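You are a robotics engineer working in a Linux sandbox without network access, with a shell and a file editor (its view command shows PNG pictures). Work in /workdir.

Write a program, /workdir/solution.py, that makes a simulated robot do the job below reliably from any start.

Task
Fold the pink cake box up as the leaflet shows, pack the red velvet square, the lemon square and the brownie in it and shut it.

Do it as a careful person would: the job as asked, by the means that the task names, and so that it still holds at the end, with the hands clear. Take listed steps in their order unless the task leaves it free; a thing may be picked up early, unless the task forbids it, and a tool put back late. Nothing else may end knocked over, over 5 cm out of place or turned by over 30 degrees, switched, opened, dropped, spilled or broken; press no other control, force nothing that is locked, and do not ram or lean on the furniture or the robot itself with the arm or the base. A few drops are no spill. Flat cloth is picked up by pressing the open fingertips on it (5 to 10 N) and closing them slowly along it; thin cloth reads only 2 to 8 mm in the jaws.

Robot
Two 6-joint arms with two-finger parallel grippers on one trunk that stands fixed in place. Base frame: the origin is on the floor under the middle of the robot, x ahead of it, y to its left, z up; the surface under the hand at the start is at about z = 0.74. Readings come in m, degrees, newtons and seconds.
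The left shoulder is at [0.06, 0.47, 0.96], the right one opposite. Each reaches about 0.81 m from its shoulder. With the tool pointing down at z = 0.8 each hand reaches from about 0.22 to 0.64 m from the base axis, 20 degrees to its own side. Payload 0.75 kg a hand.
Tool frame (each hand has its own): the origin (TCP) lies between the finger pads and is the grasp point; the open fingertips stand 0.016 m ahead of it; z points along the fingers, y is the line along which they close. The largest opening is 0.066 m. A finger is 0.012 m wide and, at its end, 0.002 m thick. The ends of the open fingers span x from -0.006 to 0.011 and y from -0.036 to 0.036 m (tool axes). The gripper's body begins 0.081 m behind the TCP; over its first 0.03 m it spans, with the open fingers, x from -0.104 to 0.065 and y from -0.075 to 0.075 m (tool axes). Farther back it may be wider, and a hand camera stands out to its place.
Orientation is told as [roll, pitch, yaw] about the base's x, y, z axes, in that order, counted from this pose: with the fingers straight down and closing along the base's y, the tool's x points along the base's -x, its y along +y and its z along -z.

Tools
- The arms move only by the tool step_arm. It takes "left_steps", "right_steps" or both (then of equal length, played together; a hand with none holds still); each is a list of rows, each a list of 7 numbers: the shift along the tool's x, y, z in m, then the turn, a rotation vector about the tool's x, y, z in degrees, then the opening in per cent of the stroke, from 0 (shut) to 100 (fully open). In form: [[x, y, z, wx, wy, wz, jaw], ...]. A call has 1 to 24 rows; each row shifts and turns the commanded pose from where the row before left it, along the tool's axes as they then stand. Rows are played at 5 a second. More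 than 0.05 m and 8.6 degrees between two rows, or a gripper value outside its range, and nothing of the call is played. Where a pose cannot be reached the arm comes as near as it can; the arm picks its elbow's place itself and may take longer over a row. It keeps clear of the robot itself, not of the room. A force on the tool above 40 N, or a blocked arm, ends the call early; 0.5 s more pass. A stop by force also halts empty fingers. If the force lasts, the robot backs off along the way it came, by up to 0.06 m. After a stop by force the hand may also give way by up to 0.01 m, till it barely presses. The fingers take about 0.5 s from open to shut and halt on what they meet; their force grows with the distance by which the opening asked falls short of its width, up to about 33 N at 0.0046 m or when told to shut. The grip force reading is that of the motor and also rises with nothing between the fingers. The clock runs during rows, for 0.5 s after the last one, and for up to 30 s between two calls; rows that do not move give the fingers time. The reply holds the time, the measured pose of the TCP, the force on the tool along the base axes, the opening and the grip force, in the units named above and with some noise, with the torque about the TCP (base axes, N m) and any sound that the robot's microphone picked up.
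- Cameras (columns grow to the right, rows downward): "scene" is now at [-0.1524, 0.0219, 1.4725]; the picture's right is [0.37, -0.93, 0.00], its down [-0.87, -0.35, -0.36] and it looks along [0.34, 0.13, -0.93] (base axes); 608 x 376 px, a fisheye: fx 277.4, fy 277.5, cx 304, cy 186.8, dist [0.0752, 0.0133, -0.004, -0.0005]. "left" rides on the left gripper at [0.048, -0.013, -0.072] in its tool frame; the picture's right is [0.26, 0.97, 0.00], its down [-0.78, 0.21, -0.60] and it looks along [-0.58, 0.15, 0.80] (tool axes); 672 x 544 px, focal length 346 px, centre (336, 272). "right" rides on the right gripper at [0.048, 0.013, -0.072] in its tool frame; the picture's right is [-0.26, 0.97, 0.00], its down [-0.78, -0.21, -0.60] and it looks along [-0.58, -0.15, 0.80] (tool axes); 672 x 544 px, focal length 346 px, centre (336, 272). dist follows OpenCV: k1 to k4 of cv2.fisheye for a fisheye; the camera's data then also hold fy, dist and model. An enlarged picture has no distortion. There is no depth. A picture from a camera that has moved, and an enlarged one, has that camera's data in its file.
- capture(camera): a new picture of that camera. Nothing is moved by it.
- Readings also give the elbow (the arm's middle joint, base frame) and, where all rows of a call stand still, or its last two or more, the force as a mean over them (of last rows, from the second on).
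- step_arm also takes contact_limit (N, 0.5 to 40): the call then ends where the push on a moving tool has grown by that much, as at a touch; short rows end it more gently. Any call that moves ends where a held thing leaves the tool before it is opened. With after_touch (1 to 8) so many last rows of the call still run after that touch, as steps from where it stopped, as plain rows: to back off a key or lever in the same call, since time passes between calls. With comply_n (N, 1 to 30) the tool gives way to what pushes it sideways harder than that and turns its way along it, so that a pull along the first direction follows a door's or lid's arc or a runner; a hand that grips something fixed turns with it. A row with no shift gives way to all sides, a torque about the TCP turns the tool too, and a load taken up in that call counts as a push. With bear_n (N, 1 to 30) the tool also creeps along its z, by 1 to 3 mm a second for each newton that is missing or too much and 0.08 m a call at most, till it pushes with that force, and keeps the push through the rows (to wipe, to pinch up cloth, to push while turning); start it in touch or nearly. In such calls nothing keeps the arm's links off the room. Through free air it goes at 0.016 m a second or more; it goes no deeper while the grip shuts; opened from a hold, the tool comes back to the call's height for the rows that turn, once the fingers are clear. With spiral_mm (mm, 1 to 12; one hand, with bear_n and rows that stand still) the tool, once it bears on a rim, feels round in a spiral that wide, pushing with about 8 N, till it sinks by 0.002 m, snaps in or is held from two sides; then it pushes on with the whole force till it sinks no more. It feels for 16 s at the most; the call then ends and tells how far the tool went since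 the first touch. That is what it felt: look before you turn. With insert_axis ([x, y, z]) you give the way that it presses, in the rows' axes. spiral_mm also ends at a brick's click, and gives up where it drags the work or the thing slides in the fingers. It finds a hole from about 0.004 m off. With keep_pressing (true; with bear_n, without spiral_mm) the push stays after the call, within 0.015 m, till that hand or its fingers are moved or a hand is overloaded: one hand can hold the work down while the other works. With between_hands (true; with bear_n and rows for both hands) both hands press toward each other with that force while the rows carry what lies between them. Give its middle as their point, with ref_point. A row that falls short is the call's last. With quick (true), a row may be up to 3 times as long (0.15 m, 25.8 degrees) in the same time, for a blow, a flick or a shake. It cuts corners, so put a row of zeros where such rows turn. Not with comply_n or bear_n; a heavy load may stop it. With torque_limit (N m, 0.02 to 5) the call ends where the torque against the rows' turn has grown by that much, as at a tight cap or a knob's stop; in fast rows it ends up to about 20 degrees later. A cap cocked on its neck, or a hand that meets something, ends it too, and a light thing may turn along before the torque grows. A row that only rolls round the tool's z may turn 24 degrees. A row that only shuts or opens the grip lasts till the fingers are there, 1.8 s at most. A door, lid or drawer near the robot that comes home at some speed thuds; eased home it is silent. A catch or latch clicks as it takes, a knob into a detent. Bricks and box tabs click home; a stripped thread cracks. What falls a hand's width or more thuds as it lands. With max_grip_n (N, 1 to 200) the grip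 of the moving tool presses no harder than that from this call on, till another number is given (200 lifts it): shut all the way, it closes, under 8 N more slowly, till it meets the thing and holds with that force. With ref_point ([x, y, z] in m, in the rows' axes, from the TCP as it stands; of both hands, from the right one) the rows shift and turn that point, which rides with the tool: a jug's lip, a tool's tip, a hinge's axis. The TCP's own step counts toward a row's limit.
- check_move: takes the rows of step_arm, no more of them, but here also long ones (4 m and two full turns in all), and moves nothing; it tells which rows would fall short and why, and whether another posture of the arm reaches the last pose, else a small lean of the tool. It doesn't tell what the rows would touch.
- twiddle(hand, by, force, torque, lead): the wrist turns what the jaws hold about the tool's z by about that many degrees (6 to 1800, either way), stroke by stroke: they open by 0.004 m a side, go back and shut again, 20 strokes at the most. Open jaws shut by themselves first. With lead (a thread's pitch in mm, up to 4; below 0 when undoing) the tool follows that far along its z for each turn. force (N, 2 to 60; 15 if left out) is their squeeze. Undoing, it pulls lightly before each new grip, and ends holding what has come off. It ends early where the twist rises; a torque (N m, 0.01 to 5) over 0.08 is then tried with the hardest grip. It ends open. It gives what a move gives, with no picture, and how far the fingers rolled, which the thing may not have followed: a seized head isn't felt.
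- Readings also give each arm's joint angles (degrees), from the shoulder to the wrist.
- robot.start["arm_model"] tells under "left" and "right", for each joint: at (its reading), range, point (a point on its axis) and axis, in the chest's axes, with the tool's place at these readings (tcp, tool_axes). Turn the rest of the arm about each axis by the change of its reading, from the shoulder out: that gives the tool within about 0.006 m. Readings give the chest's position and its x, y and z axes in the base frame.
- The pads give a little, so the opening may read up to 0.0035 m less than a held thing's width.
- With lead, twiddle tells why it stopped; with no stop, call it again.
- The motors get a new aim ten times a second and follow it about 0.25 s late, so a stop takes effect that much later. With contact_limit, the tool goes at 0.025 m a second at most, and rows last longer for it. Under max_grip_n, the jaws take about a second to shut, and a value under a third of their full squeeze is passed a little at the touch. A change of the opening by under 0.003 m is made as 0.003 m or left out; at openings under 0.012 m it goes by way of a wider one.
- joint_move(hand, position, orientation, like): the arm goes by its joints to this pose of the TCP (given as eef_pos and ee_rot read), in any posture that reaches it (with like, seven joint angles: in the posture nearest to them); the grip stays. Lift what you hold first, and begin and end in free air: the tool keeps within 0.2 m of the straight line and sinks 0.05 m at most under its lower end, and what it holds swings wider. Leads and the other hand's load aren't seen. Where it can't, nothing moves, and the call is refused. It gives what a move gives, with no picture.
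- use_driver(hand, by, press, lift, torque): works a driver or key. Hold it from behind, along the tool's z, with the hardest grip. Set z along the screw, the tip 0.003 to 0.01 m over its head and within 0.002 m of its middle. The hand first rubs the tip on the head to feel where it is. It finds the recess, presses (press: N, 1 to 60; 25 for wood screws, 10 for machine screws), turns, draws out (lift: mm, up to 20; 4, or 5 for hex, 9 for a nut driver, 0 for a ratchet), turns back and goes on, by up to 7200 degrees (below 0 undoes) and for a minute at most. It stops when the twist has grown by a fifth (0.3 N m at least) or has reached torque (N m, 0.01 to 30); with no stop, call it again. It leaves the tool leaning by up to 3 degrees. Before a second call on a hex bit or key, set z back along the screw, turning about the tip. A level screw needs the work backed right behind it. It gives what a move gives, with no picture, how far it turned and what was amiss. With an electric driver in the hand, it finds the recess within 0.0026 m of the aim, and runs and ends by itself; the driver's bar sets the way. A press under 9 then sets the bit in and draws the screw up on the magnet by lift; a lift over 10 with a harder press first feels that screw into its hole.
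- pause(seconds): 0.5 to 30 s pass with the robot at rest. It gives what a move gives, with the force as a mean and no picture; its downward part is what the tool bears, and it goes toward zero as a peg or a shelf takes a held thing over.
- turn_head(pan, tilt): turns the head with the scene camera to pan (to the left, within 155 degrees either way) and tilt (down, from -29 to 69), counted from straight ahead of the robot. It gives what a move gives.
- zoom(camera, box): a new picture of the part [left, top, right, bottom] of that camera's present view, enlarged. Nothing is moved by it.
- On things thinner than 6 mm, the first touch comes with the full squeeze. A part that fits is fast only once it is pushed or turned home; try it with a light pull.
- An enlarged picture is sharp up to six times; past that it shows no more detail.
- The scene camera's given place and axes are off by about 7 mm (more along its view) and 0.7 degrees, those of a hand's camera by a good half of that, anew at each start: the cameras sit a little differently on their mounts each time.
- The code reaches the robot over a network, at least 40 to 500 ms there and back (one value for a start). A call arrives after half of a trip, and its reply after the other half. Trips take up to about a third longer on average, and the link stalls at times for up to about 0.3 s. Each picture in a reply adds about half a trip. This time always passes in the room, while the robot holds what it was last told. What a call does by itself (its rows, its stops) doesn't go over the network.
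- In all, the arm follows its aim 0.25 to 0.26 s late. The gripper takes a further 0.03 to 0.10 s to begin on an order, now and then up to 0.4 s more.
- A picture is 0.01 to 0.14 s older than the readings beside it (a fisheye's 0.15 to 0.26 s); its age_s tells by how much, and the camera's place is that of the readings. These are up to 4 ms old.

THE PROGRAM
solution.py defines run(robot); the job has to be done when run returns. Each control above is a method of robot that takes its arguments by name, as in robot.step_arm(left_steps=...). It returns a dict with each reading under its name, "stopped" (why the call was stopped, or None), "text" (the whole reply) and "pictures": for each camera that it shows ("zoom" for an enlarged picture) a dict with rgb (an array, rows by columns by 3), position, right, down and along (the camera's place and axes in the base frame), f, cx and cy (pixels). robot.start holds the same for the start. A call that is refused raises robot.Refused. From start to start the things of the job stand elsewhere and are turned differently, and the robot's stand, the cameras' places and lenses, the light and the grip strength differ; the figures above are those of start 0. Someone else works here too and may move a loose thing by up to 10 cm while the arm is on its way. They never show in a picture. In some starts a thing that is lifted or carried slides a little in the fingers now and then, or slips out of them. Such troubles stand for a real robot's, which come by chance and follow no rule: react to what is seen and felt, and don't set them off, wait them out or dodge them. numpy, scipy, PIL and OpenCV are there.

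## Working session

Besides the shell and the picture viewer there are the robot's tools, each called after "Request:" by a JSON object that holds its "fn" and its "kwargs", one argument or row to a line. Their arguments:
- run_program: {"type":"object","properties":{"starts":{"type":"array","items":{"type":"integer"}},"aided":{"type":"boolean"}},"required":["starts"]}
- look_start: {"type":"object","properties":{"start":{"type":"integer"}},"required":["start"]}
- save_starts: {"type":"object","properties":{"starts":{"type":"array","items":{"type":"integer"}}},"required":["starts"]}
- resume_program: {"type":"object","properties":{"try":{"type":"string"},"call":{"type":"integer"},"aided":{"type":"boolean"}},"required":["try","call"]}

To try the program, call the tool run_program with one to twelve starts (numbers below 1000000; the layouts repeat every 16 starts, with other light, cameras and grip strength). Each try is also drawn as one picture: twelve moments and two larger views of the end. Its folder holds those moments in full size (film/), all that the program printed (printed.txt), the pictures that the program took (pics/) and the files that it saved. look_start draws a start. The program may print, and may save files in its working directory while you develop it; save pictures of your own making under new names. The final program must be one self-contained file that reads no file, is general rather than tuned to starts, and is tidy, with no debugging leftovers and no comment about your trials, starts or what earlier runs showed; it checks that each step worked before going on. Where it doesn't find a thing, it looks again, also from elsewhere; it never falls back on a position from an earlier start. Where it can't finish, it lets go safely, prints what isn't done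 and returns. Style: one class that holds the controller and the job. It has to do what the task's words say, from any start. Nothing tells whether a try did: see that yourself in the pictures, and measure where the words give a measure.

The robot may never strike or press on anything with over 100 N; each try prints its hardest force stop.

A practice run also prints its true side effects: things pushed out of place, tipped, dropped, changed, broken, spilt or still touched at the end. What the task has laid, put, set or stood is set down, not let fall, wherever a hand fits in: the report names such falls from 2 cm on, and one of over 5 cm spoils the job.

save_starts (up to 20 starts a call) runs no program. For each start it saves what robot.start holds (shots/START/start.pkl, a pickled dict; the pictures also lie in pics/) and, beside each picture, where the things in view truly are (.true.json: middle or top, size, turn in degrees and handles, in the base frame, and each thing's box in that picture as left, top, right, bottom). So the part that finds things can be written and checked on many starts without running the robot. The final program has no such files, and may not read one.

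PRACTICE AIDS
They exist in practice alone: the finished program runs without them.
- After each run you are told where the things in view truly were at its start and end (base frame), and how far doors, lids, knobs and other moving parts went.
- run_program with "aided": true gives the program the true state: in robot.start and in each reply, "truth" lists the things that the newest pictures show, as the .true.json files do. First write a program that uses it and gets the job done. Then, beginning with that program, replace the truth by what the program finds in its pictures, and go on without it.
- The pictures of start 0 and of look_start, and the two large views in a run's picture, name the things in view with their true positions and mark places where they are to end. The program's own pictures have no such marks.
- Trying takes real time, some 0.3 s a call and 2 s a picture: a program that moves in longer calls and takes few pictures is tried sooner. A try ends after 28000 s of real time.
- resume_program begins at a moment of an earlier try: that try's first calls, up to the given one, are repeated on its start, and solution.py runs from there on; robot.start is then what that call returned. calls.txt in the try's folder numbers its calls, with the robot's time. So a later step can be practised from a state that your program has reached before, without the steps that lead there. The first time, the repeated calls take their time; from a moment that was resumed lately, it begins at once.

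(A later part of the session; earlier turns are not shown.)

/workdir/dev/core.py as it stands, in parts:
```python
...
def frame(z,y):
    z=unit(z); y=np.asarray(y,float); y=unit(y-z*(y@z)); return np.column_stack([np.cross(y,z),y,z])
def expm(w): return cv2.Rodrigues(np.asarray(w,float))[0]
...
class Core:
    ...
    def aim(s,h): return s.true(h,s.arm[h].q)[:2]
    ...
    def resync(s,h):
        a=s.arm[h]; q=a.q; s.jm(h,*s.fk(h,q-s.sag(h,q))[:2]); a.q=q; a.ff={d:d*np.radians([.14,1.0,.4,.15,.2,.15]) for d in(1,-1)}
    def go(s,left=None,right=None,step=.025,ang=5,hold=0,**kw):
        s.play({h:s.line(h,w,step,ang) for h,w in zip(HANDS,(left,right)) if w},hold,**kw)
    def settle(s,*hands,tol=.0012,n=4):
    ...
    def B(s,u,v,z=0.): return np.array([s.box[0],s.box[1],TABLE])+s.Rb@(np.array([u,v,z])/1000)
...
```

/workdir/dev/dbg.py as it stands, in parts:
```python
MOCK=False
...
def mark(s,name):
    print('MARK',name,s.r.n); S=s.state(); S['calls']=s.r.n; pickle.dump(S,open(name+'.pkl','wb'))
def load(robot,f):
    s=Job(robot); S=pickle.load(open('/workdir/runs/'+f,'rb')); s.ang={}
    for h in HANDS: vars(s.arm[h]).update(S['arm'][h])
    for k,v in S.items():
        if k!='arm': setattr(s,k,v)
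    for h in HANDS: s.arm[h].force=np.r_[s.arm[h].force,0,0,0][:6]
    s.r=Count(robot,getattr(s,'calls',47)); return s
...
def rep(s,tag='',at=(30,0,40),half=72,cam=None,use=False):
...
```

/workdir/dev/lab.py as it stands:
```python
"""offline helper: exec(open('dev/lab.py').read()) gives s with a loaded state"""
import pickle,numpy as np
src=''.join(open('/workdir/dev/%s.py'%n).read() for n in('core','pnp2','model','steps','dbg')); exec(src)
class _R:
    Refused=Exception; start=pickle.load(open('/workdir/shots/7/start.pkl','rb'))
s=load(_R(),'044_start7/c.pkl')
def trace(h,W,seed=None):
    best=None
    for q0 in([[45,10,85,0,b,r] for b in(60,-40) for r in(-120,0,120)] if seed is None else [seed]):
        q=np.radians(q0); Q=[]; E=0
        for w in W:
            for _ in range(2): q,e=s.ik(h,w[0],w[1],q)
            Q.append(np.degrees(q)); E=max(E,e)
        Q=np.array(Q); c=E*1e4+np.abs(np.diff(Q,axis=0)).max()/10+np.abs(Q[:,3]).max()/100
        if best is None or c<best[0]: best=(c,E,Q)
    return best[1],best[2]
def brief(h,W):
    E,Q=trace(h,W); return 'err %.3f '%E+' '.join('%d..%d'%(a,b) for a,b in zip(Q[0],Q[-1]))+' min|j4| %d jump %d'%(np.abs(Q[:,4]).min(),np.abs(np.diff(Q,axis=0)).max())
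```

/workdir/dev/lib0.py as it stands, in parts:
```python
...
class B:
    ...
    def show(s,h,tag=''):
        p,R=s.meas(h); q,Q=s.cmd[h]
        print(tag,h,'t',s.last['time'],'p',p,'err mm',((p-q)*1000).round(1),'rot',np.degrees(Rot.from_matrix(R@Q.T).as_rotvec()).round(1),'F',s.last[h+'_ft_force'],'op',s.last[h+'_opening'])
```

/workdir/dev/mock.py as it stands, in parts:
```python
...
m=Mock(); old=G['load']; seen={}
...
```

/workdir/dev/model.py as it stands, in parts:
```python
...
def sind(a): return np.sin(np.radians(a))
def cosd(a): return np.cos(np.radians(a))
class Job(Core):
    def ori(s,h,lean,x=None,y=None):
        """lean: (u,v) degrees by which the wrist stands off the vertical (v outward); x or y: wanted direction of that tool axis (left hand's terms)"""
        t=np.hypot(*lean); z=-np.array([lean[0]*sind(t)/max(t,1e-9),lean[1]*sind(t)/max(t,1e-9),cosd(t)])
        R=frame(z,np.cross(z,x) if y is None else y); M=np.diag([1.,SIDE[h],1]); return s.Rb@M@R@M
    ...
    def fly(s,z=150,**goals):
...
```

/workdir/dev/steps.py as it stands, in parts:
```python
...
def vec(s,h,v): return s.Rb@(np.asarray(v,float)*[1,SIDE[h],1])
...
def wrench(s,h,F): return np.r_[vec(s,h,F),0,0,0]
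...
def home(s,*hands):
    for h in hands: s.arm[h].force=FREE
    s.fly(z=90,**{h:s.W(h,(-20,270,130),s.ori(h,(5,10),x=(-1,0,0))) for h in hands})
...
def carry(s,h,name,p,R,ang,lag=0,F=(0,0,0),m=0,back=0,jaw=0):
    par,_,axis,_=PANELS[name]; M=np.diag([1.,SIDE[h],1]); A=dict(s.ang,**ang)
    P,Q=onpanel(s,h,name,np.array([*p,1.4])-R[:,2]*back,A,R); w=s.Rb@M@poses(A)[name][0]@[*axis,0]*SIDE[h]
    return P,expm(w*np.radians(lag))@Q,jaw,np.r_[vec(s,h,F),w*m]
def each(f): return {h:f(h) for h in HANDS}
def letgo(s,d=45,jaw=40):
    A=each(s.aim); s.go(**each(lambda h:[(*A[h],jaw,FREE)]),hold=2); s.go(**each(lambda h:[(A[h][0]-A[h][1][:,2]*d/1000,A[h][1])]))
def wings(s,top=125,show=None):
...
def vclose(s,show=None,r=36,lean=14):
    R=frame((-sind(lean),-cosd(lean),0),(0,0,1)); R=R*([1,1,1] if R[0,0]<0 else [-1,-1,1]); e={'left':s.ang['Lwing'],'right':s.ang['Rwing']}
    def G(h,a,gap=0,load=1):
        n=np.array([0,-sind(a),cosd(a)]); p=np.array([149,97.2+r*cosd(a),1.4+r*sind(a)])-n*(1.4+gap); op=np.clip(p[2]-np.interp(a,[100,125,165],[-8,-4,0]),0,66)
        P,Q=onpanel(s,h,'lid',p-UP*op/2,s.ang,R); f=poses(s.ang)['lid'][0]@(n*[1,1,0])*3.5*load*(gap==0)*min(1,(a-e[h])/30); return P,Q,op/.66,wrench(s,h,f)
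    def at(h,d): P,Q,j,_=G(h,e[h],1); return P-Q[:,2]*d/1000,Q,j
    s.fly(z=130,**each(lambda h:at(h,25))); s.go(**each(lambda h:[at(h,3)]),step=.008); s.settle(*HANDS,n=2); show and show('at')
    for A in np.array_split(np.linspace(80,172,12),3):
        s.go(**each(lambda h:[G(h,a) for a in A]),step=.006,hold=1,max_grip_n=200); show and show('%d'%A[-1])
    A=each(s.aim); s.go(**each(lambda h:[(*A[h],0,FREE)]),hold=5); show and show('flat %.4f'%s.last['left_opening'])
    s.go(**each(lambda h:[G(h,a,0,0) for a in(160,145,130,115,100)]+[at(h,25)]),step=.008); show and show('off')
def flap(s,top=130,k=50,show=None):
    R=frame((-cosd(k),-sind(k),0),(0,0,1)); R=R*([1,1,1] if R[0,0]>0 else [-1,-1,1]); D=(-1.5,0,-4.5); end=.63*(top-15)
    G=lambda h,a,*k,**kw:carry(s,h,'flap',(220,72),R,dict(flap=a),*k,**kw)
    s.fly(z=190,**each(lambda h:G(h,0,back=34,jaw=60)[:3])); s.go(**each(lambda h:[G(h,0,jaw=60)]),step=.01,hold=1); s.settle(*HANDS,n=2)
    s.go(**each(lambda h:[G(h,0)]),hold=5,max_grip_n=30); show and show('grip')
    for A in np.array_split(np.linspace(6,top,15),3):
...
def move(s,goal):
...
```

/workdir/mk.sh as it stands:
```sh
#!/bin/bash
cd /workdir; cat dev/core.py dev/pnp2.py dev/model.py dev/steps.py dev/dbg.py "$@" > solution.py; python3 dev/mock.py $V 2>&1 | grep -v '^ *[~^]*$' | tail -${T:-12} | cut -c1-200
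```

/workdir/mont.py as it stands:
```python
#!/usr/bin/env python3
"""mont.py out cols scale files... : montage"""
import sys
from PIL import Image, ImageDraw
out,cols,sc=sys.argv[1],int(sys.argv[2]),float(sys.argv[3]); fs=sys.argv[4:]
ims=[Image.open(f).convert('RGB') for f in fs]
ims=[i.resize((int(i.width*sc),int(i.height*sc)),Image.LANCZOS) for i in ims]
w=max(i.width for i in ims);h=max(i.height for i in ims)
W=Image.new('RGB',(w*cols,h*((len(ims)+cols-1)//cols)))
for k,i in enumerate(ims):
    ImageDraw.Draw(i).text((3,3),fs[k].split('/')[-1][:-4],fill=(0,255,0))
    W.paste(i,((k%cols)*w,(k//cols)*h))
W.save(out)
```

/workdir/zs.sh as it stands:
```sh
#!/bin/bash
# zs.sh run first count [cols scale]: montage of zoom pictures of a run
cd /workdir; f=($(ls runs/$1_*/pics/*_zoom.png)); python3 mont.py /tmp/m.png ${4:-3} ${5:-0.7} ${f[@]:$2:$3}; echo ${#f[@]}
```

```bash
cd /workdir && cat >> dev/steps.py <<'EOF'
def flap(s,h,top=112,k=8,g=1,show=None):
    R=frame((-cosd(k),-sind(k),0),(0,0,g)); end=.63*(top-15); b0=s.ang['back']
    def G(a,load=0,b=b0,l=0,**kw): return carry(s,h,'flap',(213,15),R,dict(flap=a,back=b,lid=l),8*load,(np.interp(b,[60,90],[-3,-1])*(load>0),0,-8*(load>0)),.37*load,**kw)
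    s.fly(z=200,**{h:G(0,back=36,jaw=60)[:3]}); s.go(**{h:[G(0,jaw=60)]},step=.01,hold=1); s.settle(h,n=2)
    s.go(**{h:[G(0)]},hold=5,max_grip_n=200); show and show('grip')
    for A in np.array_split(np.linspace(6,top,15),3):
        s.go(**{h:[G(a,min(1,a/20)) for a in A]},step=.008,ang=4,hold=1); show and show('%d'%A[-1])
    s.go(**{h:[G(end+q*(top-end),q+.01) for q in(.75,.5,.25,0)]},step=.008,ang=4); show and show('back')
    s.go(**{h:[G(end,.01,b,l) for b,l in((80,2),(92,8),(90,0))]},step=.008,ang=4,hold=1); show and show('up')
    p,Q=s.aim(h); s.go(**{h:[(p,Q,40,FREE)]},hold=2); s.go(**{h:[(p-Q[:,2]*.045,Q)]}); show and show('off')
def shut(s,h,g=1,show=None):
    D=lambda a:np.array([-sind(a),0,cosd(a)]); a0=s.ang['flap']
    def G(th,phi,tilt,gap=0,F=0):
        ridge=np.array([44,15,59.4])+84.2*D(th); f=ridge+26*D(th+phi)+(1.4+gap)*D(th+phi-90); y=D(tilt-90); n=D(th-90)
        op=np.clip((1.4+gap-(f-ridge)@n)/(y@n),0,64); R=expm(-vec(s,h,(0,1,0))*SIDE[h]*np.radians(tilt))@s.ori(h,(0,14),y=(g,0,0))
        return s.B(*((f+y*op/2)*[1,SIDE[h],1])),R,op/.66,wrench(s,h,(0,0,-F))
    s.fly(z=185,**{h:G(0,a0,-5,12)[:3]}); s.settle(h,n=2); show and show('at')
    for A in([(0,a0+10,-5,0,2),(2,88,-5,0,5),(6,100,-3,0,8)],[(a,102,a*.3,0,9) for a in(15,25,35)],[(a,102,a*.33,0,9) for a in(45,55,64)]):
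        s.go(**{h:[G(*a) for a in A]},step=.006,hold=1); show and show('%d'%A[-1][0])
    def P(th,tilt,jaw,F,gap=0):
        R=expm(-vec(s,h,(0,1,0))*SIDE[h]*np.radians(tilt))@s.ori(h,(0,14),y=(g,0,0)); p=np.array([44,15,59.4])+np.interp(th,[64,85],[48,66])*D(th)+(2.5+gap)*D(th-90)-D(tilt-90)*jaw*.33
        return s.B(*(p*[1,SIDE[h],1])),R,jaw,wrench(s,h,(0,0,-F))
    s.go(**{h:[P(66,8,75,8),P(72,-8,50,8),P(80,-8,20,8),P(90,-4,0,10)]},step=.005,hold=1); show and show('down')
    s.go(**{h:[P(92,-4,0,20)]},hold=3); show and show('press'); return lambda:s.go(**{h:[P(90,-4,0,0),P(90,-4,0,0,15),P(90,-4,0,0,80)]},step=.006)
EOF
cat > /tmp/t.py <<'EOF'
exec(open('/workdir/dev/lab.py').read())
for x in(.33,.36):
  s.box=np.array([x,0,0.])
  for k in(-10,0,10,20):
    for g in(1,-1):
        R=frame((-cosd(k),-sind(k),0),(0,0,g))
        print(x,k,g,brief('left',[carry(s,'left','flap',(213,15),R,dict(flap=a)) for a in np.linspace(0,120,13)]))
EOF
python3 /tmp/t.py
```

```text
0.33 -10 1 err 0.174 46..74 59..62 21..71 10..-98 115..94 -172..-132 min|j4| 71 jump 23
0.33 -10 -1 err 0.066 47..74 59..63 21..69 8..-98 115..94 -41..45 min|j4| 72 jump 18
0.33 0 1 err 0.135 44..73 58..57 21..83 172..72 -96..-88 -41..54 min|j4| 56 jump 22
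0.33 0 -1 err 0.235 43..74 60..58 15..81 172..73 -102..-88 -172..-127 min|j4| 57 jump 19
0.33 10 1 err 0.238 42..72 59..53 21..94 22..-117 104..85 138..172 min|j4| 43 jump 20
0.33 10 -1 err 0.021 42..72 57..54 27..92 21..-116 100..85 -41..59 min|j4| 44 jump 26
0.33 20 1 err 0.193 40..69 54..50 33..102 29..-129 92..82 -172..-113 min|j4| 28 jump 28
0.33 20 -1 err 0.000 40..69 58..51 25..101 29..-128 96..82 -42..65 min|j4| 29 jump 28
0.36 -10 1 err 0.186 45..71 59..63 21..69 7..-101 115..91 135..172 min|j4| 69 jump 17
0.36 -10 -1 err 0.085 45..71 59..65 21..66 7..-101 115..91 -43..44 min|j4| 70 jump 21
0.36 0 1 err 0.132 42..70 58..59 21..81 172..70 -95..-85 -44..53 min|j4| 54 jump 17
0.36 0 -1 err 0.066 43..70 59..59 21..79 13..-109 110..86 -43..52 min|j4| 56 jump 20
0.36 10 1 err 0.180 40..68 67..55 6..91 22..-120 111..83 -172..-119 min|j4| 41 jump 22
0.36 10 -1 err 0.042 40..68 59..55 22..89 20..-119 103..82 -43..59 min|j4| 42 jump 20
0.36 20 1 err 0.258 38..65 60..51 21..100 28..-132 98..80 136..172 min|j4| 27 jump 31
0.36 20 -1 err 0.019 38..66 59..52 22..98 28..-132 97..79 -43..65 min|j4| 28 jump 30
```

```bash
cd /workdir && sed -i "s/def flap(s,h,top=112,k=8,g=1/def flap(s,h,top=112,k=18,g=-1/; s/'flap',(213,15)/'flap',(213,45)/" dev/steps.py && cat > dev/e26.py <<'EOF'
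def run(robot):
    s=load(robot,'044_start7/c.pkl'); sh=lambda t:rep(s,t,at=(40,0,90),half=80); h='left'
    def look(**k): home(s,*HANDS); rep(s,'look',use=True); MOCK and s.ang.update(k)
    move(s,(.33,0,0)); look(); mark(s,'m')
    wings(s,show=sh); look(Lwing=70,Rwing=70); mark(s,'a')
    vclose(s,show=sh); look(Lwing=100,Rwing=100); mark(s,'b')
    flap(s,h,show=sh); look(flap=62,back=89); mark(s,'c')
    if not MOCK: return
    off=shut(s,h,show=sh); off(); sh('off')
EOF
T=30 ./mk.sh dev/e26.py
```

```text
mock ok 48 calls
CLEAR left body-flap 0 mm @ go:96 < move:479 < run:578
CLEAR right body-flap 0 mm @ go:96 < move:479 < run:578
CLEAR left platform -28 mm @ go:96 < flap:486 < run:581
CLEAR left body-Louter 5 mm @ go:96 < flap:486 < run:581
CLEAR left body-Ltop 0 mm @ go:96 < flap:486 < run:581
CLEAR left body-Linner 0 mm @ go:96 < flap:486 < run:581
CLEAR left body-Lfear 2 mm @ go:96 < flap:486 < run:581
CLEAR left platform -24 mm @ go:96 < flap:487 < run:581
CLEAR left body-Lfear 2 mm @ go:96 < flap:487 < run:581
CLEAR left body-Louter 5 mm @ go:96 < flap:487 < run:581
CLEAR left body-Ltop 0 mm @ go:96 < flap:487 < run:581
CLEAR left body-Linner 0 mm @ go:96 < flap:487 < run:581
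CLEAR left body-flap 0 mm @ go:96 < shut:502 < run:583
CLEAR left body-lid 5 mm @ go:96 < shut:502 < run:583
CLEAR left body-lid 5 mm @ go:96 < shut:503 < run:583
CLEAR left body-flap 0 mm @ go:96 < shut:503 < run:583
CLEAR left body-lid 5 mm @ go:96 < <lambda>:503 < run:583
CLEAR left body-flap 0 mm @ go:96 < <lambda>:503 < run:583
```

```bash
cd /workdir && cat >> dev/steps.py <<'EOF'
def flap(s,top=118,k=70,show=None):
    R=frame((-cosd(k),-sind(k),0),(0,0,1)); D=(-1,0,-4); end=.63*(top-15)
    G=lambda h,a,*k,**kw:carry(s,h,'flap',(218,70),R,dict(flap=a),*k,**kw)
    s.fly(z=150,**each(lambda h:G(h,0,back=36,jaw=60)[:3])); s.go(**each(lambda h:[G(h,0,jaw=60)]),step=.01,hold=1); s.settle(*HANDS,n=2)
    s.go(**each(lambda h:[G(h,0)]),hold=5,max_grip_n=30); show and show('grip')
    for A in np.array_split(np.linspace(6,top,15),3):
        s.go(**each(lambda h:[G(h,a,min(6,a),D,.18*min(1,a/20)) for a in A]),step=.008,ang=4,hold=1); show and show('%d'%A[-1])
    s.go(**each(lambda h:[G(h,end+q*(top-end),6*q,D,.18*q) for q in(.75,.5,.25,0)]),step=.008,ang=4); letgo(s); show and show('off')
def wings(s,top=100,k=55,g=-1,show=None):
    R=frame((-cosd(k),-sind(k),0),(0,0,g)); e={'left':s.ang['Lwing'],'right':s.ang['Rwing']}; D=(-1,0,-3); end=.63*(top-15)
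    G=lambda h,a,*k,**kw:carry(s,h,'Lwing',(146,123),R,dict(Lwing=a),*k,**kw)
    s.fly(z=130,**each(lambda h:G(h,e[h],back=38,jaw=60)[:3])); s.go(**each(lambda h:[G(h,e[h],jaw=60)]),step=.01,hold=1); s.settle(*HANDS,n=2)
    s.go(**each(lambda h:[G(h,e[h])]),hold=5,max_grip_n=25); show and show('grip')
    for A in np.array_split(np.linspace(25,top,10),2):
        s.go(**each(lambda h:[G(h,a,6,D,.15) for a in A]),step=.008,ang=4,hold=1); show and show('%d'%A[-1])
    s.go(**each(lambda h:[G(h,end+q*(top-end),6*q,D,.15*q) for q in(.75,.5,.25,0)]),step=.008,ang=4); letgo(s); show and show('off')
EOF
cat > /tmp/t.py <<'EOF'
exec(open('/workdir/dev/lab.py').read())
for x in(.33,.38):
  s.box=np.array([x,0,0.])
  for k in(45,60):
    for g in(1,-1):
        R=frame((-cosd(k),-sind(k),0),(0,0,g))
        print(x,k,g,brief('left',[carry(s,'left','Lwing',(146,123),R,dict(Lwing=a)) for a in np.linspace(0,110,12)]))
EOF
python3 /tmp/t.py
cat > dev/e26.py <<'EOF'
def run(robot):
    s=load(robot,'044_start7/c.pkl'); sh=lambda t:rep(s,t,at=(40,0,90),half=80); h='left'
    def look(**k): home(s,*HANDS); rep(s,'look',use=True); MOCK and s.ang.update(k)
    move(s,(.36,0,0)); look(); mark(s,'m')
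    flap(s,show=sh); look(flap=65); mark(s,'a')
    wings(s,show=sh); look(Lwing=53,Rwing=53); mark(s,'b')
    vclose(s,show=sh); look(Lwing=100,Rwing=100); mark(s,'c')
EOF
sed -i 's/np.array_split(np.linspace(80,172,12),3)/np.array_split(np.linspace(62,172,12),3)/' dev/steps.py; T=30 ./mk.sh dev/e26.py
```

```text
0.33 45 1 err 0.173 25..60 33..36 96..72 -119..-172 -59..-74 -92..87 min|j4| 18 jump 38
0.33 45 -1 err 0.000 25..59 33..36 95..78 60..-27 60..69 -90..89 min|j4| 20 jump 36
0.33 60 1 err 0.261 21..65 36..37 103..82 -99..135 -61..-68 172..104 min|j4| 8 jump 92
0.33 60 -1 err 0.000 22..65 35..37 102..82 -99..135 -61..-68 69..-76 min|j4| 7 jump 107
0.38 45 1 err 0.173 22..56 40..41 82..62 -123..-172 -64..-76 -87..81 min|j4| 23 jump 32
0.38 45 -1 err 0.000 22..55 40..41 81..68 56..-27 65..71 -85..83 min|j4| 25 jump 30
0.38 60 1 err 0.000 19..60 42..41 91..75 -104..-44 -64..68 -104..-81 min|j4| 5 jump 39
0.38 60 -1 err 0.000 19..60 41..41 90..75 -104..-44 -64..68 76..97 min|j4| 5 jump 13
mock ok 38 calls
CLEAR left body-flap 0 mm @ go:96 < move:479 < run:594
CLEAR left j4(deg) 6 mm @ go:96 < wings:518 < run:596
CLEAR right j4(deg) 5 mm @ go:96 < wings:518 < run:596
CLEAR hands 0 mm @ go:96 < wings:518 < run:596
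CLEAR hands 0 mm @ go:96 < wings:519 < run:596
CLEAR left j4(deg) 7 mm @ go:96 < wings:519 < run:596
CLEAR right j4(deg) 5 mm @ go:96 < wings:519 < run:596
CLEAR left j4(deg) 7 mm @ go:96 < letgo:442 < wings:519
CLEAR right j4(deg) 5 mm @ go:96 < letgo:442 < wings:519
CLEAR left j4(deg) 10 mm @ fly:243 < home:332 < look:593
CLEAR right j4(deg) 9 mm @ fly:243 < home:332 < look:593
```

```bash
cd /workdir && cat >> dev/steps.py <<'EOF'
def wings(s,top=104,k=44,g=-1,show=None):
    R=frame((-cosd(k),-sind(k),0),(0,0,g)); e={'left':s.ang['Lwing'],'right':s.ang['Rwing']}; D=(-1,0,-3); end=.63*(top-15)
    G=lambda h,a,*k,**kw:carry(s,h,'Lwing',(146,126),R,dict(Lwing=a),*k,**kw)
    s.fly(z=130,**each(lambda h:G(h,e[h],back=38,jaw=60)[:3])); s.go(**each(lambda h:[G(h,e[h],jaw=60)]),step=.01,hold=1); s.settle(*HANDS,n=2)
    s.go(**each(lambda h:[G(h,e[h])]),hold=5,max_grip_n=25); show and show('grip')
    s.go(**each(lambda h:[G(h,a,5,D,.15) for a in np.linspace(25,end,4)]),step=.008,ang=4,hold=1); show and show('both')
    for h in HANDS:
        s.go(**{h:[G(h,a,5,D,.15) for a in np.linspace(end+8,top,5)]},step=.008,ang=4,hold=1); show and show('top')
        s.go(**{h:[G(h,end+q*(top-end),5*q,D,.15*q) for q in(.75,.5,.25,0)]},step=.008,ang=4)
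    letgo(s); show and show('off')
EOF
T=30 ./mk.sh dev/e26.py
```

```text
mock ok 40 calls
CLEAR left body-flap 0 mm @ go:96 < move:479 < run:604
```

Request:
{"fn": "resume_program", "kwargs": {
  "try": "044_start7",
  "call": 323,
  "aided": true
}}

```text
start 7: the program crashed; ended at 580 s after 29 calls; force stops 0; side effects: cake box flap is still touched; cake box does not stay where it was left; picture: runs/045_start7/film.png
truly, at the start (base frame, m): pink cake box middle [0.347, -0.011, 0.741], turned -82.0 degrees; red velvet square middle [0.338, 0.334, 0.755], turned 145.0 degrees; pink cake box inside top [0.351, -0.011, 0.743], turned -82.0 degrees; lemon square middle [0.418, 0.264, 0.754], turned 124.0 degrees; brownie middle [0.433, -0.307, 0.752], turned -84.0 degrees; pink cake box front wall middle [0.275, -0.021, 0.741], turned to -0.0 degrees (shut 90.0, open 0.0); pink cake box right front ear middle [0.294, -0.144, 0.741], turned to -0.0 degrees (shut 90.0, open 0.0); pink cake box right outer wall middle [0.367, -0.147, 0.741], turned to -0.0 degrees (shut 90.0, open 0.0); pink cake box right wall top middle [0.371, -0.179, 0.741], turned to -0.0 degrees (shut 90.0, open 0.0); pink cake box back wall middle [0.42, -0.001, 0.741], turned to -0.0 degrees (shut 90.0, open 0.0); pink cake box right back ear middle [0.436, -0.124, 0.741], turned to 0.0 degrees (shut 90.0, open 0.0); pink cake box left front ear middle [0.259, 0.101, 0.741], turned to -0.0 degrees (shut 90.0, open 0.0); pink cake box right inner wall middle [0.376, -0.211, 0.741], turned to 0.0 degrees (shut 90.0, open 0.0); pink cake box left outer wall middle [0.328, 0.125, 0.741], turned to -0.0 degrees (shut 90.0, open 0.0); pink cake box left back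 ear middle [0.401, 0.121, 0.741], turned to 0.0 degrees (shut 90.0, open 0.0); pink cake box lid middle [0.491, 0.009, 0.741], turned to -0.0 degrees (shut 90.0, open 0.0)
truly, at the end (base frame, m): pink cake box middle [0.288, 0.159, 0.751], turned -94.0 degrees; red velvet square middle [0.338, 0.334, 0.755], turned 145.0 degrees; pink cake box inside top [0.292, 0.159, 0.752], turned -94.0 degrees; lemon square middle [0.399, 0.247, 0.754], turned 139.0 degrees; brownie middle [0.433, -0.307, 0.752], turned -84.0 degrees; pink cake box left lid wing middle [0.37, 0.278, 0.836], turned to 11.0 degrees (shut 90.0, open 0.0); pink cake box tuck flap middle [0.352, 0.166, 0.886], turned to 105.4 degrees (shut 90.0, open 0.0); pink cake box left wall top middle [0.296, 0.269, 0.799], turned to 93.6 degrees (shut 90.0, open 0.0); pink cake box lid middle [0.365, 0.161, 0.845], turned to 3.2 degrees (shut 90.0, open 0.0); pink cake box left back ear middle [0.332, 0.264, 0.774], turned to 88.9 degrees (shut 90.0, open 0.0); pink cake box left inner wall middle [0.296, 0.263, 0.771], turned to 85.7 degrees (shut 90.0, open 0.0); pink cake box left outer wall middle [0.296, 0.27, 0.771], turned to 89.1 degrees (shut 90.0, open 0.0); pink cake box left front ear middle [0.257, 0.27, 0.775], turned to 88.9 degrees (shut 90.0, open 0.0); pink cake box back wall middle [0.342, 0.157, 0.778], turned to 69.5 degrees (shut 90.0, open 0.0); pink cake box front wall middle [0.231, 0.166, 0.776], turned to 63.5 degrees (shut 90.0, open 0.0); butter cube middle [0.315, -0.433, 0.757], turned -85.0 degrees
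truly, parts that move: pink cake box front wall turns from 90 (shut) to 0 (open) degrees: -0 at the start, -0 to 63.5 on the way, 63.5 at the end; pink cake box right front ear turns from 90 (shut) to 0 (open) degrees: -0 at the start, -0 to 88.9 on the way, 88.9 at the end; pink cake box right outer wall turns from 90 (shut) to 0 (open) degrees: -0 at the start, -0 to 89.2 on the way, 89.1 at the end; pink cake box right wall top turns from 90 (shut) to 0 (open) degrees: -0 at the start, -0 to 91.2 on the way, 90 at the end; pink cake box back wall turns from 90 (shut) to 0 (open) degrees: -0 at the start, -0 to 69.5 on the way, 69.5 at the end; pink cake box right back ear turns from 90 (shut) to 0 (open) degrees: 0 at the start, 0 to 89 on the way, 88.9 at the end; pink cake box left front ear turns from 90 (shut) to 0 (open) degrees: -0 at the start, -0 to 89.2 on the way, 88.9 at the end; pink cake box right inner wall turns from 90 (shut) to 0 (open) degrees: 0 at the start, 0 to 89.5 on the way, 89.3 at the end
look | front63 back70 Lfear89 Lbear89 Lwing16 Louter89 Ltop94 Linner86 Rfear89 Rwing3 Router89 Rtop90 | d 0.2 -0.5 0.6 tilt 0 | l1,-3,4 F11,-7,-4 r2,0,3 F9,5,-4
MARK m 335
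grip | Rbear89 | d 0.4 -0.2 0.8 tilt 0 | l2,0,1 F6,-1,0 r0,1,2 F-7,-3,4
38 | back64 lid8 flap44 Rinner89 | d 1.8 0.7 0.2 tilt 5 | l-2,1,-3 F14,-5,0 r-7,1,-1 F8,2,0
78 | back63 flap89 | d 1.1 0.2 1.5 tilt 6 | l1,1,-6 F6,0,7 r-6,2,-6 F4,0,8
118 | flap127 Lwing4 | d -0.3 -0.6 2.0 tilt 7 | l-1,1,-5 F-2,3,11 r-7,3,-7 F-9,-3,12
off | back69 lid0 flap64 Lwing11 | d -0.0 32.7 7.5 tilt 0 | l2,-1,1 F10,-6,-9 r1,-1,0 F11,6,-8
STOP stopped in row 18 (left hand): the held thing left the tool; k 0 ('left', array([-12.2, 259.4, 139. ]), [1.7, -0.1, 0.3], 0.0) ('right', array([ -15.7, -261.5,  135.2]), [1.6, -0.1, 0.7], 0.0)
Traceback (most recent call last):
  File "solution.py", line 605, in run
    flap(s,show=sh); look(flap=65); mark(s,'a')
                     ~~~~^^^^^^^^^
  File "solution.py", line 603, in look
    def look(**k): home(s,*HANDS); rep(s,'look',use=True); MOCK and s.ang.update(k)
                   ~~~~^^^^^^^^^^
  File "solution.py", line 332, in home
    s.fly(z=90,**{h:s.W(h,(-20,270,130),s.ori(h,(5,10),x=(-1,0,0))) for h in hands})
    ~~~~~^^^^^^^^^^^^^^^^^^^^^^^^^^^^^^^^^^^^^^^^^^^^^^^^^^^^^^^^^^^^^^^^^^^^^^^^^^^
  File "solution.py", line 243, in fly
    s.play(paths,1)
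    ~~~~~~^^^^^^^^^
  File "solution.py", line 92, in play
    raise RuntimeError('stopped')
RuntimeError: stopped
```

```bash
cd /workdir && ./zs.sh 045 0 6 3 0.7
```

```text
7
```

View /tmp/m.png

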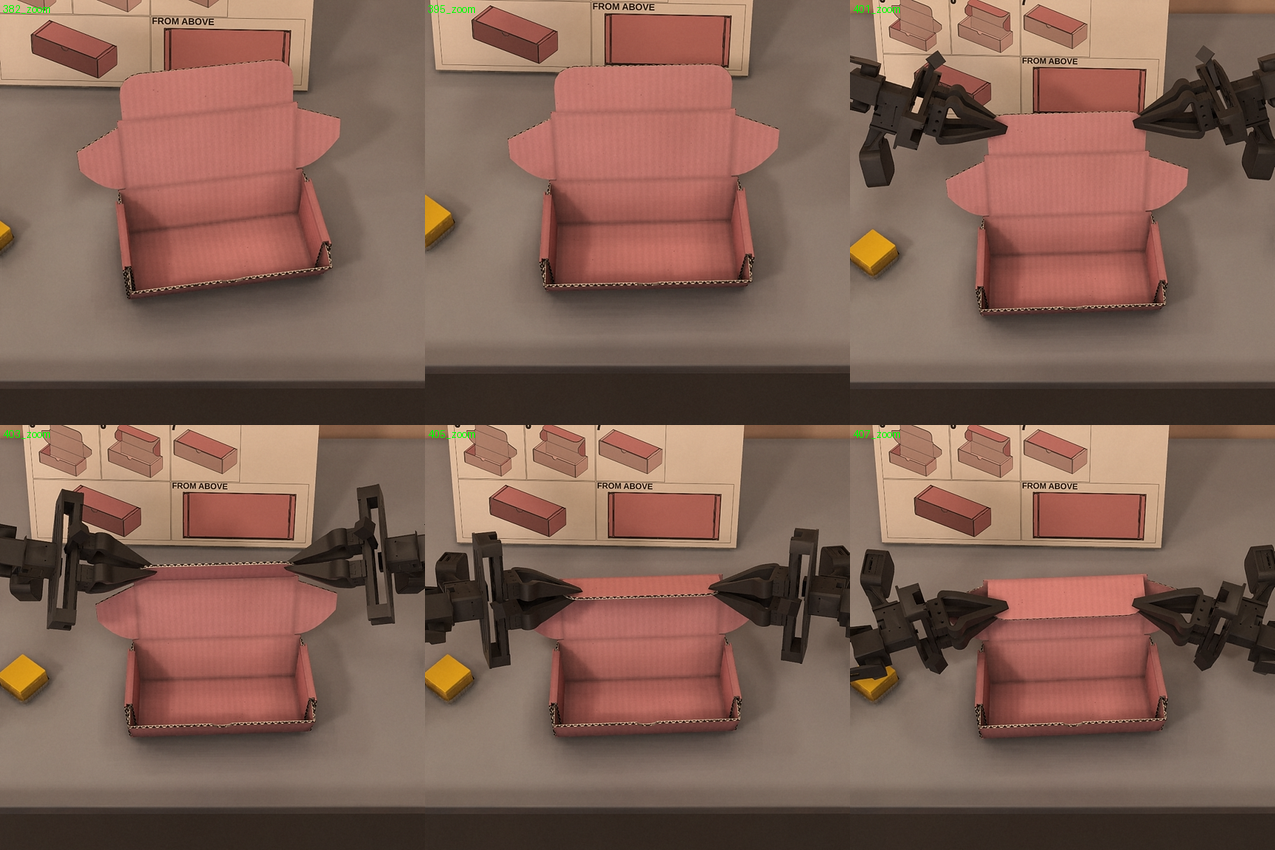

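```bash
cd /workdir && ./zs.sh 045 6 1 1 1.0; tail -12 runs/045_start7/calls.txt | cut -c1-200
```

```text
7
341 559.0 s zoom
342 562.2 s step_arm
343 562.3 s zoom
344 565.5 s step_arm
345 565.7 s zoom
346 568.6 s step_arm
347 568.8 s zoom
348 572.8 s step_arm
349 574.1 s step_arm
350 575.1 s step_arm
351 575.3 s zoom
352 580.0 s step_arm
```

View /tmp/m.png

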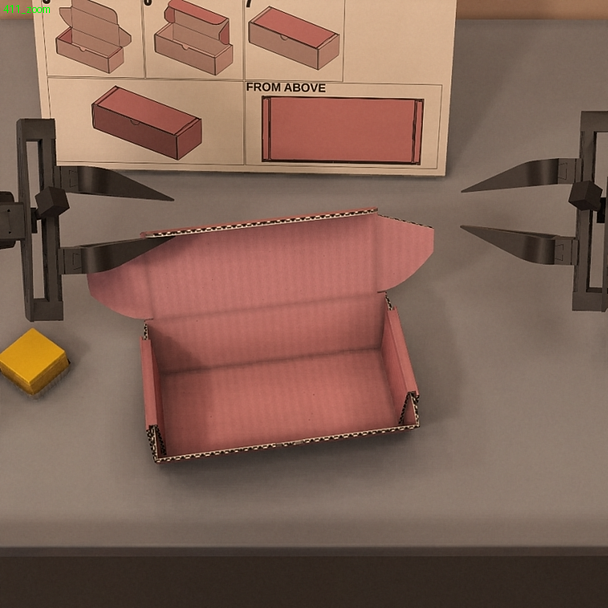

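```bash
cd /workdir && sed -i 's/def letgo(s,d=45,jaw=40)/def letgo(s,d=60,jaw=22)/' dev/steps.py && cat > dev/e26.py <<'EOF'
def run(robot):
    s=load(robot,'045_start7/m.pkl'); sh=lambda t:rep(s,t,at=(40,0,90),half=80); h='left'
    def look(**k): home(s,*HANDS); rep(s,'look',use=True); MOCK and s.ang.update(k)
    flap(s); sh('off'); look(flap=65); mark(s,'a')
    wings(s,show=sh); look(Lwing=53,Rwing=53); mark(s,'b')
    vclose(s,show=sh); look(Lwing=100,Rwing=100); mark(s,'c')
EOF
T=30 ./mk.sh dev/e26.py
```

```text
mock ok 32 calls
```

Request:
{"fn": "resume_program", "kwargs": {
  "try": "045_start7",
  "call": 335,
  "aided": true
}}

```text
start 7: the program crashed; ended at 633 s after 44 calls; force stops 0; side effects: cake box lid is still touched; cake box right dust is still touched; cake box left dust is still touched; picture: runs/046_start7/film.png
truly, at the start (base frame, m): pink cake box middle [0.347, -0.011, 0.741], turned -82.0 degrees; red velvet square middle [0.338, 0.334, 0.755], turned 145.0 degrees; pink cake box inside top [0.351, -0.011, 0.743], turned -82.0 degrees; lemon square middle [0.418, 0.264, 0.754], turned 124.0 degrees; brownie middle [0.433, -0.307, 0.752], turned -84.0 degrees; pink cake box front wall middle [0.275, -0.021, 0.741], turned to -0.0 degrees (shut 90.0, open 0.0); pink cake box right front ear middle [0.294, -0.144, 0.741], turned to -0.0 degrees (shut 90.0, open 0.0); pink cake box right outer wall middle [0.367, -0.147, 0.741], turned to -0.0 degrees (shut 90.0, open 0.0); pink cake box right wall top middle [0.371, -0.179, 0.741], turned to -0.0 degrees (shut 90.0, open 0.0); pink cake box back wall middle [0.42, -0.001, 0.741], turned to -0.0 degrees (shut 90.0, open 0.0); pink cake box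 right back ear middle [0.436, -0.124, 0.741], turned to 0.0 degrees (shut 90.0, open 0.0); pink cake box left front ear middle [0.259, 0.101, 0.741], turned to -0.0 degrees (shut 90.0, open 0.0); pink cake box right inner wall middle [0.376, -0.211, 0.741], turned to 0.0 degrees (shut 90.0, open 0.0); pink cake box left outer wall middle [0.328, 0.125, 0.741], turned to -0.0 degrees (shut 90.0, open 0.0); pink cake box left back ear middle [0.401, 0.121, 0.741], turned to 0.0 degrees (shut 90.0, open 0.0); pink cake box lid middle [0.491, 0.009, 0.741], turned to -0.0 degrees (shut 90.0, open 0.0)
truly, at the end (base frame, m): pink cake box middle [0.352, -0.007, 0.744], turned -83.0 degrees; red velvet square middle [0.338, 0.334, 0.755], turned 145.0 degrees; pink cake box inside top [0.356, -0.006, 0.745], turned -83.0 degrees; lemon square middle [0.399, 0.245, 0.754], turned 142.0 degrees; brownie middle [0.433, -0.307, 0.752], turned -84.0 degrees; pink cake box left lid wing middle [0.423, 0.079, 0.835], turned to 172.0 degrees (shut 90.0, open 0.0); pink cake box right lid wing middle [0.439, -0.074, 0.835], turned to 168.6 degrees (shut 90.0, open 0.0); pink cake box lid middle [0.434, 0.003, 0.834], turned to 1.4 degrees (shut 90.0, open 0.0); pink cake box tuck flap middle [0.436, 0.003, 0.895], turned to 54.1 degrees (shut 90.0, open 0.0); pink cake box right back ear middle [0.402, -0.107, 0.774], turned to 88.9 degrees (shut 90.0, open 0.0); pink cake box left back ear middle [0.377, 0.102, 0.774], turned to 88.9 degrees (shut 90.0, open 0.0); pink cake box right wall top middle [0.367, -0.111, 0.802], turned to 90.0 degrees (shut 90.0, open 0.0); pink cake box left wall top middle [0.343, 0.099, 0.801], turned to 93.6 degrees (shut 90.0, open 0.0); pink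 cake box back wall middle [0.407, 0.0, 0.768], turned to 69.4 degrees (shut 90.0, open 0.0); pink cake box right inner wall middle [0.366, -0.107, 0.773], turned to 89.3 degrees (shut 90.0, open 0.0); pink cake box right outer wall middle [0.366, -0.114, 0.773], turned to 89.1 degrees (shut 90.0, open 0.0)
truly, parts that move: pink cake box front wall turns from 90 (shut) to 0 (open) degrees: -0 at the start, -0 to -0 on the way, -0 at the end; pink cake box right front ear turns from 90 (shut) to 0 (open) degrees: -0 at the start, -0 to 88.9 on the way, 88.9 at the end; pink cake box right outer wall turns from 90 (shut) to 0 (open) degrees: -0 at the start, -0 to 89.2 on the way, 89.1 at the end; pink cake box right wall top turns from 90 (shut) to 0 (open) degrees: -0 at the start, -0 to 91.2 on the way, 90 at the end; pink cake box back wall turns from 90 (shut) to 0 (open) degrees: -0 at the start, -0 to 69.5 on the way, 69.4 at the end; pink cake box right back ear turns from 90 (shut) to 0 (open) degrees: 0 at the start, 0 to 89 on the way, 88.9 at the end; pink cake box left front ear turns from 90 (shut) to 0 (open) degrees: -0 at the start, -0 to 88.9 on the way, 88.9 at the end; pink cake box right inner wall turns from 90 (shut) to 0 (open) degrees: 0 at the start, 0 to 89.5 on the way, 89.3 at the end
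off | back70 flap61 Lbear89 Lwing11 Louter89 Ltop94 Linner86 Rbear89 Rwing3 Router89 Rtop90 Rinner89 | d -5.6 -4.4 2.5 tilt 0 | l1,-3,0 F10,-6,-8 r2,2,1 F10,5,-7
look | front63 Rfear89 | d -5.5 -4.4 2.6 tilt 0 | l3,-1,3 F12,-6,-1 r0,2,2 F13,6,-1
MARK a 349
grip |  | d -0.0 0.0 -0.0 tilt 0 | l0,2,-1 F-4,0,3 r0,-1,-1 F2,3,-1
both | back66 lid3 Lwing60 Rwing60 | d -0.7 -0.9 0.6 tilt 3 | l-1,-1,-1 F-6,8,5 r-3,5,4 F-7,-5,5
top | back65 lid5 flap54 Lwing107 | d -3.5 -2.7 1.6 tilt 5 | l-4,-2,-1 F-6,14,4 r-3,5,3 F-5,-3,6
top | Lwing55 Rwing108 | d -2.9 -2.6 0.2 tilt 5 | l-4,0,-1 F7,-9,-3 r-7,8,4 F-5,-9,6
off | back70 lid0 Rwing54 | d -2.0 -2.3 0.5 tilt 0 | l2,-2,2 F11,-9,-3 r0,0,3 F9,10,-3
look | Lfear89 | d -2.1 -2.2 0.5 tilt 0 | l3,0,3 F11,-7,-2 r1,1,1 F2,1,4
MARK b 368
at |  | d 0.0 -0.0 -0.0 tilt 0 | l0,0,0 F4,-2,3 r1,0,0 F-13,-3,5
92 | Lwing99 Rwing96 | d -2.8 -2.2 0.8 tilt 1 | l-5,-6,3 F-9,7,5 r-5,6,1 F-10,-7,4
132 | Lwing137 Rwing122 | d -2.5 3.0 1.4 tilt 0 | l-4,-3,1 F-11,8,5 r-4,5,1 F-11,-9,5
STOP stopped in row 5 (left hand): the held thing left the tool;  k 0 ('left', array([ 77.3,  62. , 100.4]), [-2.7, 1.5, 0.9], 0.0078) ('right', array([ 78.6, -61.6,  99.9]), [-2.0, -1.3, 1.4], 0.0082)
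Traceback (most recent call last):
  File "solution.py", line 606, in run
    vclose(s,show=sh); look(Lwing=100,Rwing=100); mark(s,'c')
    ~~~~~~^^^^^^^^^^^
  File "solution.py", line 461, in vclose
    s.go(**each(lambda h:[G(h,a) for a in A]),step=.006,hold=1,max_grip_n=200); show and show('%d'%A[-1])
    ~~~~^^^^^^^^^^^^^^^^^^^^^^^^^^^^^^^^^^^^^^^^^^^^^^^^^^^^^^^^^^^^^^^^^^^^^^
  File "solution.py", line 96, in go
    s.play({h:s.line(h,w,step,ang) for h,w in zip(HANDS,(left,right)) if w},hold,**kw)
    ~~~~~~^^^^^^^^^^^^^^^^^^^^^^^^^^^^^^^^^^^^^^^^^^^^^^^^^^^^^^^^^^^^^^^^^^^^^^^^^^^^
  File "solution.py", line 92, in play
    raise RuntimeError('stopped')
RuntimeError: stopped
```

```bash
cd /workdir && python3 - <<'EOF'
import re
p='dev/core.py'; t=open(p).read()
t=t.replace("""                raise RuntimeError('stopped')""","""                if 'left the tool' not in s.last['stopped']: raise RuntimeError('stopped')
                for h in HANDS: s.resync(h)
                return""")
open(p,'w').write(t)
p='dev/steps.py'; t=open(p).read()
t=t.replace("""    A=each(s.aim); s.go(**each(lambda h:[(*A[h],0,FREE)]),hold=5); show and show('flat %.4f'%s.last['left_opening'])
""","""    A=each(s.aim); s.go(**each(lambda h:[(*A[h],0,FREE)]),hold=5); show and show('flat %.4f'%s.last['left_opening'])
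    W=each(lambda h:[])
    for b,l in((78,2),(85,4),(92,8),(90,0)):
        s.ang.update(back=b,lid=l)
        for h in HANDS: W[h].append(G(h,172)[:2]+(0,wrench(s,h,(-1,0,-4))))
    s.go(**W,step=.008,hold=1); show and show('up')
""").replace("np.linspace(62,172,12),3)","np.linspace(62,160,11),3)")
open(p,'w').write(t)
EOF
cat > dev/e27.py <<'EOF'
def run(robot):
    s=load(robot,'046_start7/b.pkl'); sh=lambda t:rep(s,t,at=(10,0,80),half=75); h='left'
    def look(**k): home(s,*HANDS); rep(s,'look',use=True); MOCK and s.ang.update(k)
    vclose(s,show=sh); look(Lwing=100,Rwing=100); mark(s,'c')
    off=shut(s,h,show=sh); mark(s,'d'); off(); sh('off'); look(); mark(s,'e')
EOF
T=30 ./mk.sh dev/e27.py
```

```text
mock ok 20 calls
CLEAR left body-flap 0 mm @ go:98 < shut:509 < run:612
CLEAR left body-lid 4 mm @ go:98 < shut:509 < run:612
CLEAR left body-lid 4 mm @ go:98 < shut:510 < run:612
CLEAR left body-flap 0 mm @ go:98 < shut:510 < run:612
CLEAR left body-lid 4 mm @ go:98 < <lambda>:510 < run:612
CLEAR left body-flap 0 mm @ go:98 < <lambda>:510 < run:612
CLEAR left body-flap 2 mm @ fly:245 < home:334 < look:610
```

Request:
{"fn": "resume_program", "kwargs": {
  "try": "046_start7",
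  "call": 368,
  "aided": true
}}

```text
start 7: the program crashed; ended at 657 s after 26 calls; force stops 1, the hardest at 40 N; side effects: cake box lid is still touched; cake box left dust is still touched; picture: runs/047_start7/film.png
truly, at the start (base frame, m): pink cake box middle [0.347, -0.011, 0.741], turned -82.0 degrees; red velvet square middle [0.338, 0.334, 0.755], turned 145.0 degrees; pink cake box inside top [0.351, -0.011, 0.743], turned -82.0 degrees; lemon square middle [0.418, 0.264, 0.754], turned 124.0 degrees; brownie middle [0.433, -0.307, 0.752], turned -84.0 degrees; pink cake box front wall middle [0.275, -0.021, 0.741], turned to -0.0 degrees (shut 90.0, open 0.0); pink cake box right front ear middle [0.294, -0.144, 0.741], turned to -0.0 degrees (shut 90.0, open 0.0); pink cake box right outer wall middle [0.367, -0.147, 0.741], turned to -0.0 degrees (shut 90.0, open 0.0); pink cake box right wall top middle [0.371, -0.179, 0.741], turned to -0.0 degrees (shut 90.0, open 0.0); pink cake box back wall middle [0.42, -0.001, 0.741], turned to -0.0 degrees (shut 90.0, open 0.0); pink cake box right back ear middle [0.436, -0.124, 0.741], turned to 0.0 degrees (shut 90.0, open 0.0); pink cake box left front ear middle [0.259, 0.101, 0.741], turned to -0.0 degrees (shut 90.0, open 0.0); pink cake box right inner wall middle [0.376, -0.211, 0.741], turned to 0.0 degrees (shut 90.0, open 0.0); pink cake box left outer wall middle [0.328, 0.125, 0.741], turned to -0.0 degrees (shut 90.0, open 0.0); pink cake box left back ear middle [0.401, 0.121, 0.741], turned to 0.0 degrees (shut 90.0, open 0.0); pink cake box lid middle [0.491, 0.009, 0.741], turned to -0.0 degrees (shut 90.0, open 0.0)
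truly, at the end (base frame, m): pink cake box middle [0.212, 0.188, 0.834], turned -32.0 degrees; red velvet square middle [0.338, 0.334, 0.755], turned 145.0 degrees; lemon square middle [0.399, 0.247, 0.754], turned 142.0 degrees; brownie middle [0.433, -0.307, 0.752], turned -84.0 degrees; pink cake box lid middle [0.305, 0.214, 0.885], turned to 4.9 degrees (shut 90.0, open 0.0); pink cake box left lid wing middle [0.257, 0.229, 0.95], turned to 140.7 degrees (shut 90.0, open 0.0); pink cake box tuck flap middle [0.338, 0.182, 0.921], turned to 64.2 degrees (shut 90.0, open 0.0); pink cake box back wall middle [0.249, 0.226, 0.843], turned to 89.1 degrees (shut 90.0, open 0.0); pink cake box left wall top middle [0.203, 0.215, 0.951], turned to 87.3 degrees (shut 90.0, open 0.0); pink cake box left inner wall middle [0.183, 0.217, 0.932], turned to 91.9 degrees (shut 90.0, open 0.0); pink cake box left back ear middle [0.187, 0.243, 0.928], turned to 89.3 degrees (shut 90.0, open 0.0); pink cake box left outer wall middle [0.178, 0.22, 0.937], turned to 89.5 degrees (shut 90.0, open 0.0); pink cake box front wall middle [0.216, 0.131, 0.86], turned to 63.5 degrees (shut 90.0, open 0.0); pink cake box right lid wing middle [0.346, 0.165, 0.814], turned to 99.3 degrees (shut 90.0, open 0.0); pink cake box left front ear middle [0.171, 0.182, 0.944], turned to 89.1 degrees (shut 90.0, open 0.0); pink cake box right wall top middle [0.314, 0.146, 0.786], turned to 87.3 degrees (shut 90.0, open 0.0)
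truly, parts that move: pink cake box front wall turns from 90 (shut) to 0 (open) degrees: -0 at the start, -0 to 63.5 on the way, 63.5 at the end; pink cake box right front ear turns from 90 (shut) to 0 (open) degrees: -0 at the start, -0 to 88.9 on the way, 88.9 at the end; pink cake box right outer wall turns from 90 (shut) to 0 (open) degrees: -0 at the start, -0 to 89.3 on the way, 89.3 at the end; pink cake box right wall top turns from 90 (shut) to 0 (open) degrees: -0 at the start, -0 to 90 on the way, 87.3 at the end; pink cake box back wall turns from 90 (shut) to 0 (open) degrees: -0 at the start, -0 to 89.1 on the way, 89.1 at the end; pink cake box right back ear turns from 90 (shut) to 0 (open) degrees: 0 at the start, 0 to 89.1 on the way, 89.1 at the end; pink cake box left front ear turns from 90 (shut) to 0 (open) degrees: -0 at the start, -0 to 89.1 on the way, 89.1 at the end; pink cake box right inner wall turns from 90 (shut) to 0 (open) degrees: 0 at the start, 0 to 89.4 on the way, 89.4 at the end
at | back70 Lbear89 Lwing54 Louter89 Ltop94 Linner86 Rbear89 Rwing54 Router89 Rtop90 Rinner89 | d 0.0 -0.0 -0.0 tilt 0 | l0,-1,0 F11,-2,-10 r1,0,-1 F4,1,2
91 | Lwing97 Rwing96 | d -3.8 -2.3 0.9 tilt 0 | l-5,-5,2 F-10,7,6 r-4,7,0 F-9,-6,3
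130 | back68 flap54 Lwing137 Rwing120 | d -1.2 3.4 1.3 tilt 1 | l-3,-4,0 F-9,6,4 r-4,5,1 F-10,-8,5
160 | back69 Lwing165 Rwing150 | d -0.7 7.6 2.0 tilt 2 | l-1,-1,0 F-8,6,5 r0,2,0 F-8,-6,5
flat 0.0082 | Lwing172 Rwing172 | d -3.7 8.1 1.6 tilt 1 | l-2,-1,-1 F-6,3,5 r0,2,-1 F-10,-3,4
up | back77 lid15 Ltop90 Linner89 | d -15.1 8.5 1.4 tilt 1 | l-3,1,-2 F-6,7,12 r-3,-2,-4 F-8,-3,10
off | front64 back88 lid6 Lfear89 Lwing130 Ltop87 Linner92 Rwing100 | d 2.3 103.1 -8.1 tilt 2 | l0,1,-1 F7,-4,-10 r2,-1,1 F9,4,-10
look | lid14 flap51 Lwing172 | d -68.4 190.3 64.7 tilt 89 | l0,-5,8 F10,-7,4 r2,1,3 F12,6,-2
MARK c 390
at | lid6 Lwing148 | d -42.6 18.5 -6.6 tilt 50 | l0,0,0 F-7,7,-1 r1,1,3 F10,4,-1
STOP stopped in row 9 (left hand): the force on the tool passed i k 0 ('left', array([ 29.1,   5.6, 156.9]), [-0.1, 0.1, 1.4], 0.0275)
Traceback (most recent call last):
  File "solution.py", line 612, in run
    off=shut(s,h,show=sh); mark(s,'d'); off(); sh('off'); look(); mark(s,'e')
  File "solution.py", line 505, in shut
    s.go(**{h:[G(*a) for a in A]},step=.006,hold=1); show and show('%d'%A[-1][0])
    ~~~~^^^^^^^^^^^^^^^^^^^^^^^^^^^^^^^^^^^^^^^^^^^
  File "solution.py", line 98, in go
    s.play({h:s.line(h,w,step,ang) for h,w in zip(HANDS,(left,right)) if w},hold,**kw)
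    ~~~~~~^^^^^^^^^^^^^^^^^^^^^^^^^^^^^^^^^^^^^^^^^^^^^^^^^^^^^^^^^^^^^^^^^^^^^^^^^^^^
  File "solution.py", line 92, in play
    if 'left the tool' not in s.last['stopped']: raise RuntimeError('stopped')
                                                 ^^^^^^^^^^^^^^^^^^^^^^^^^^^^^
RuntimeError: stopped
```

```bash
cd /workdir && ./zs.sh 047 5 12 4 0.55
```

```text
10
```

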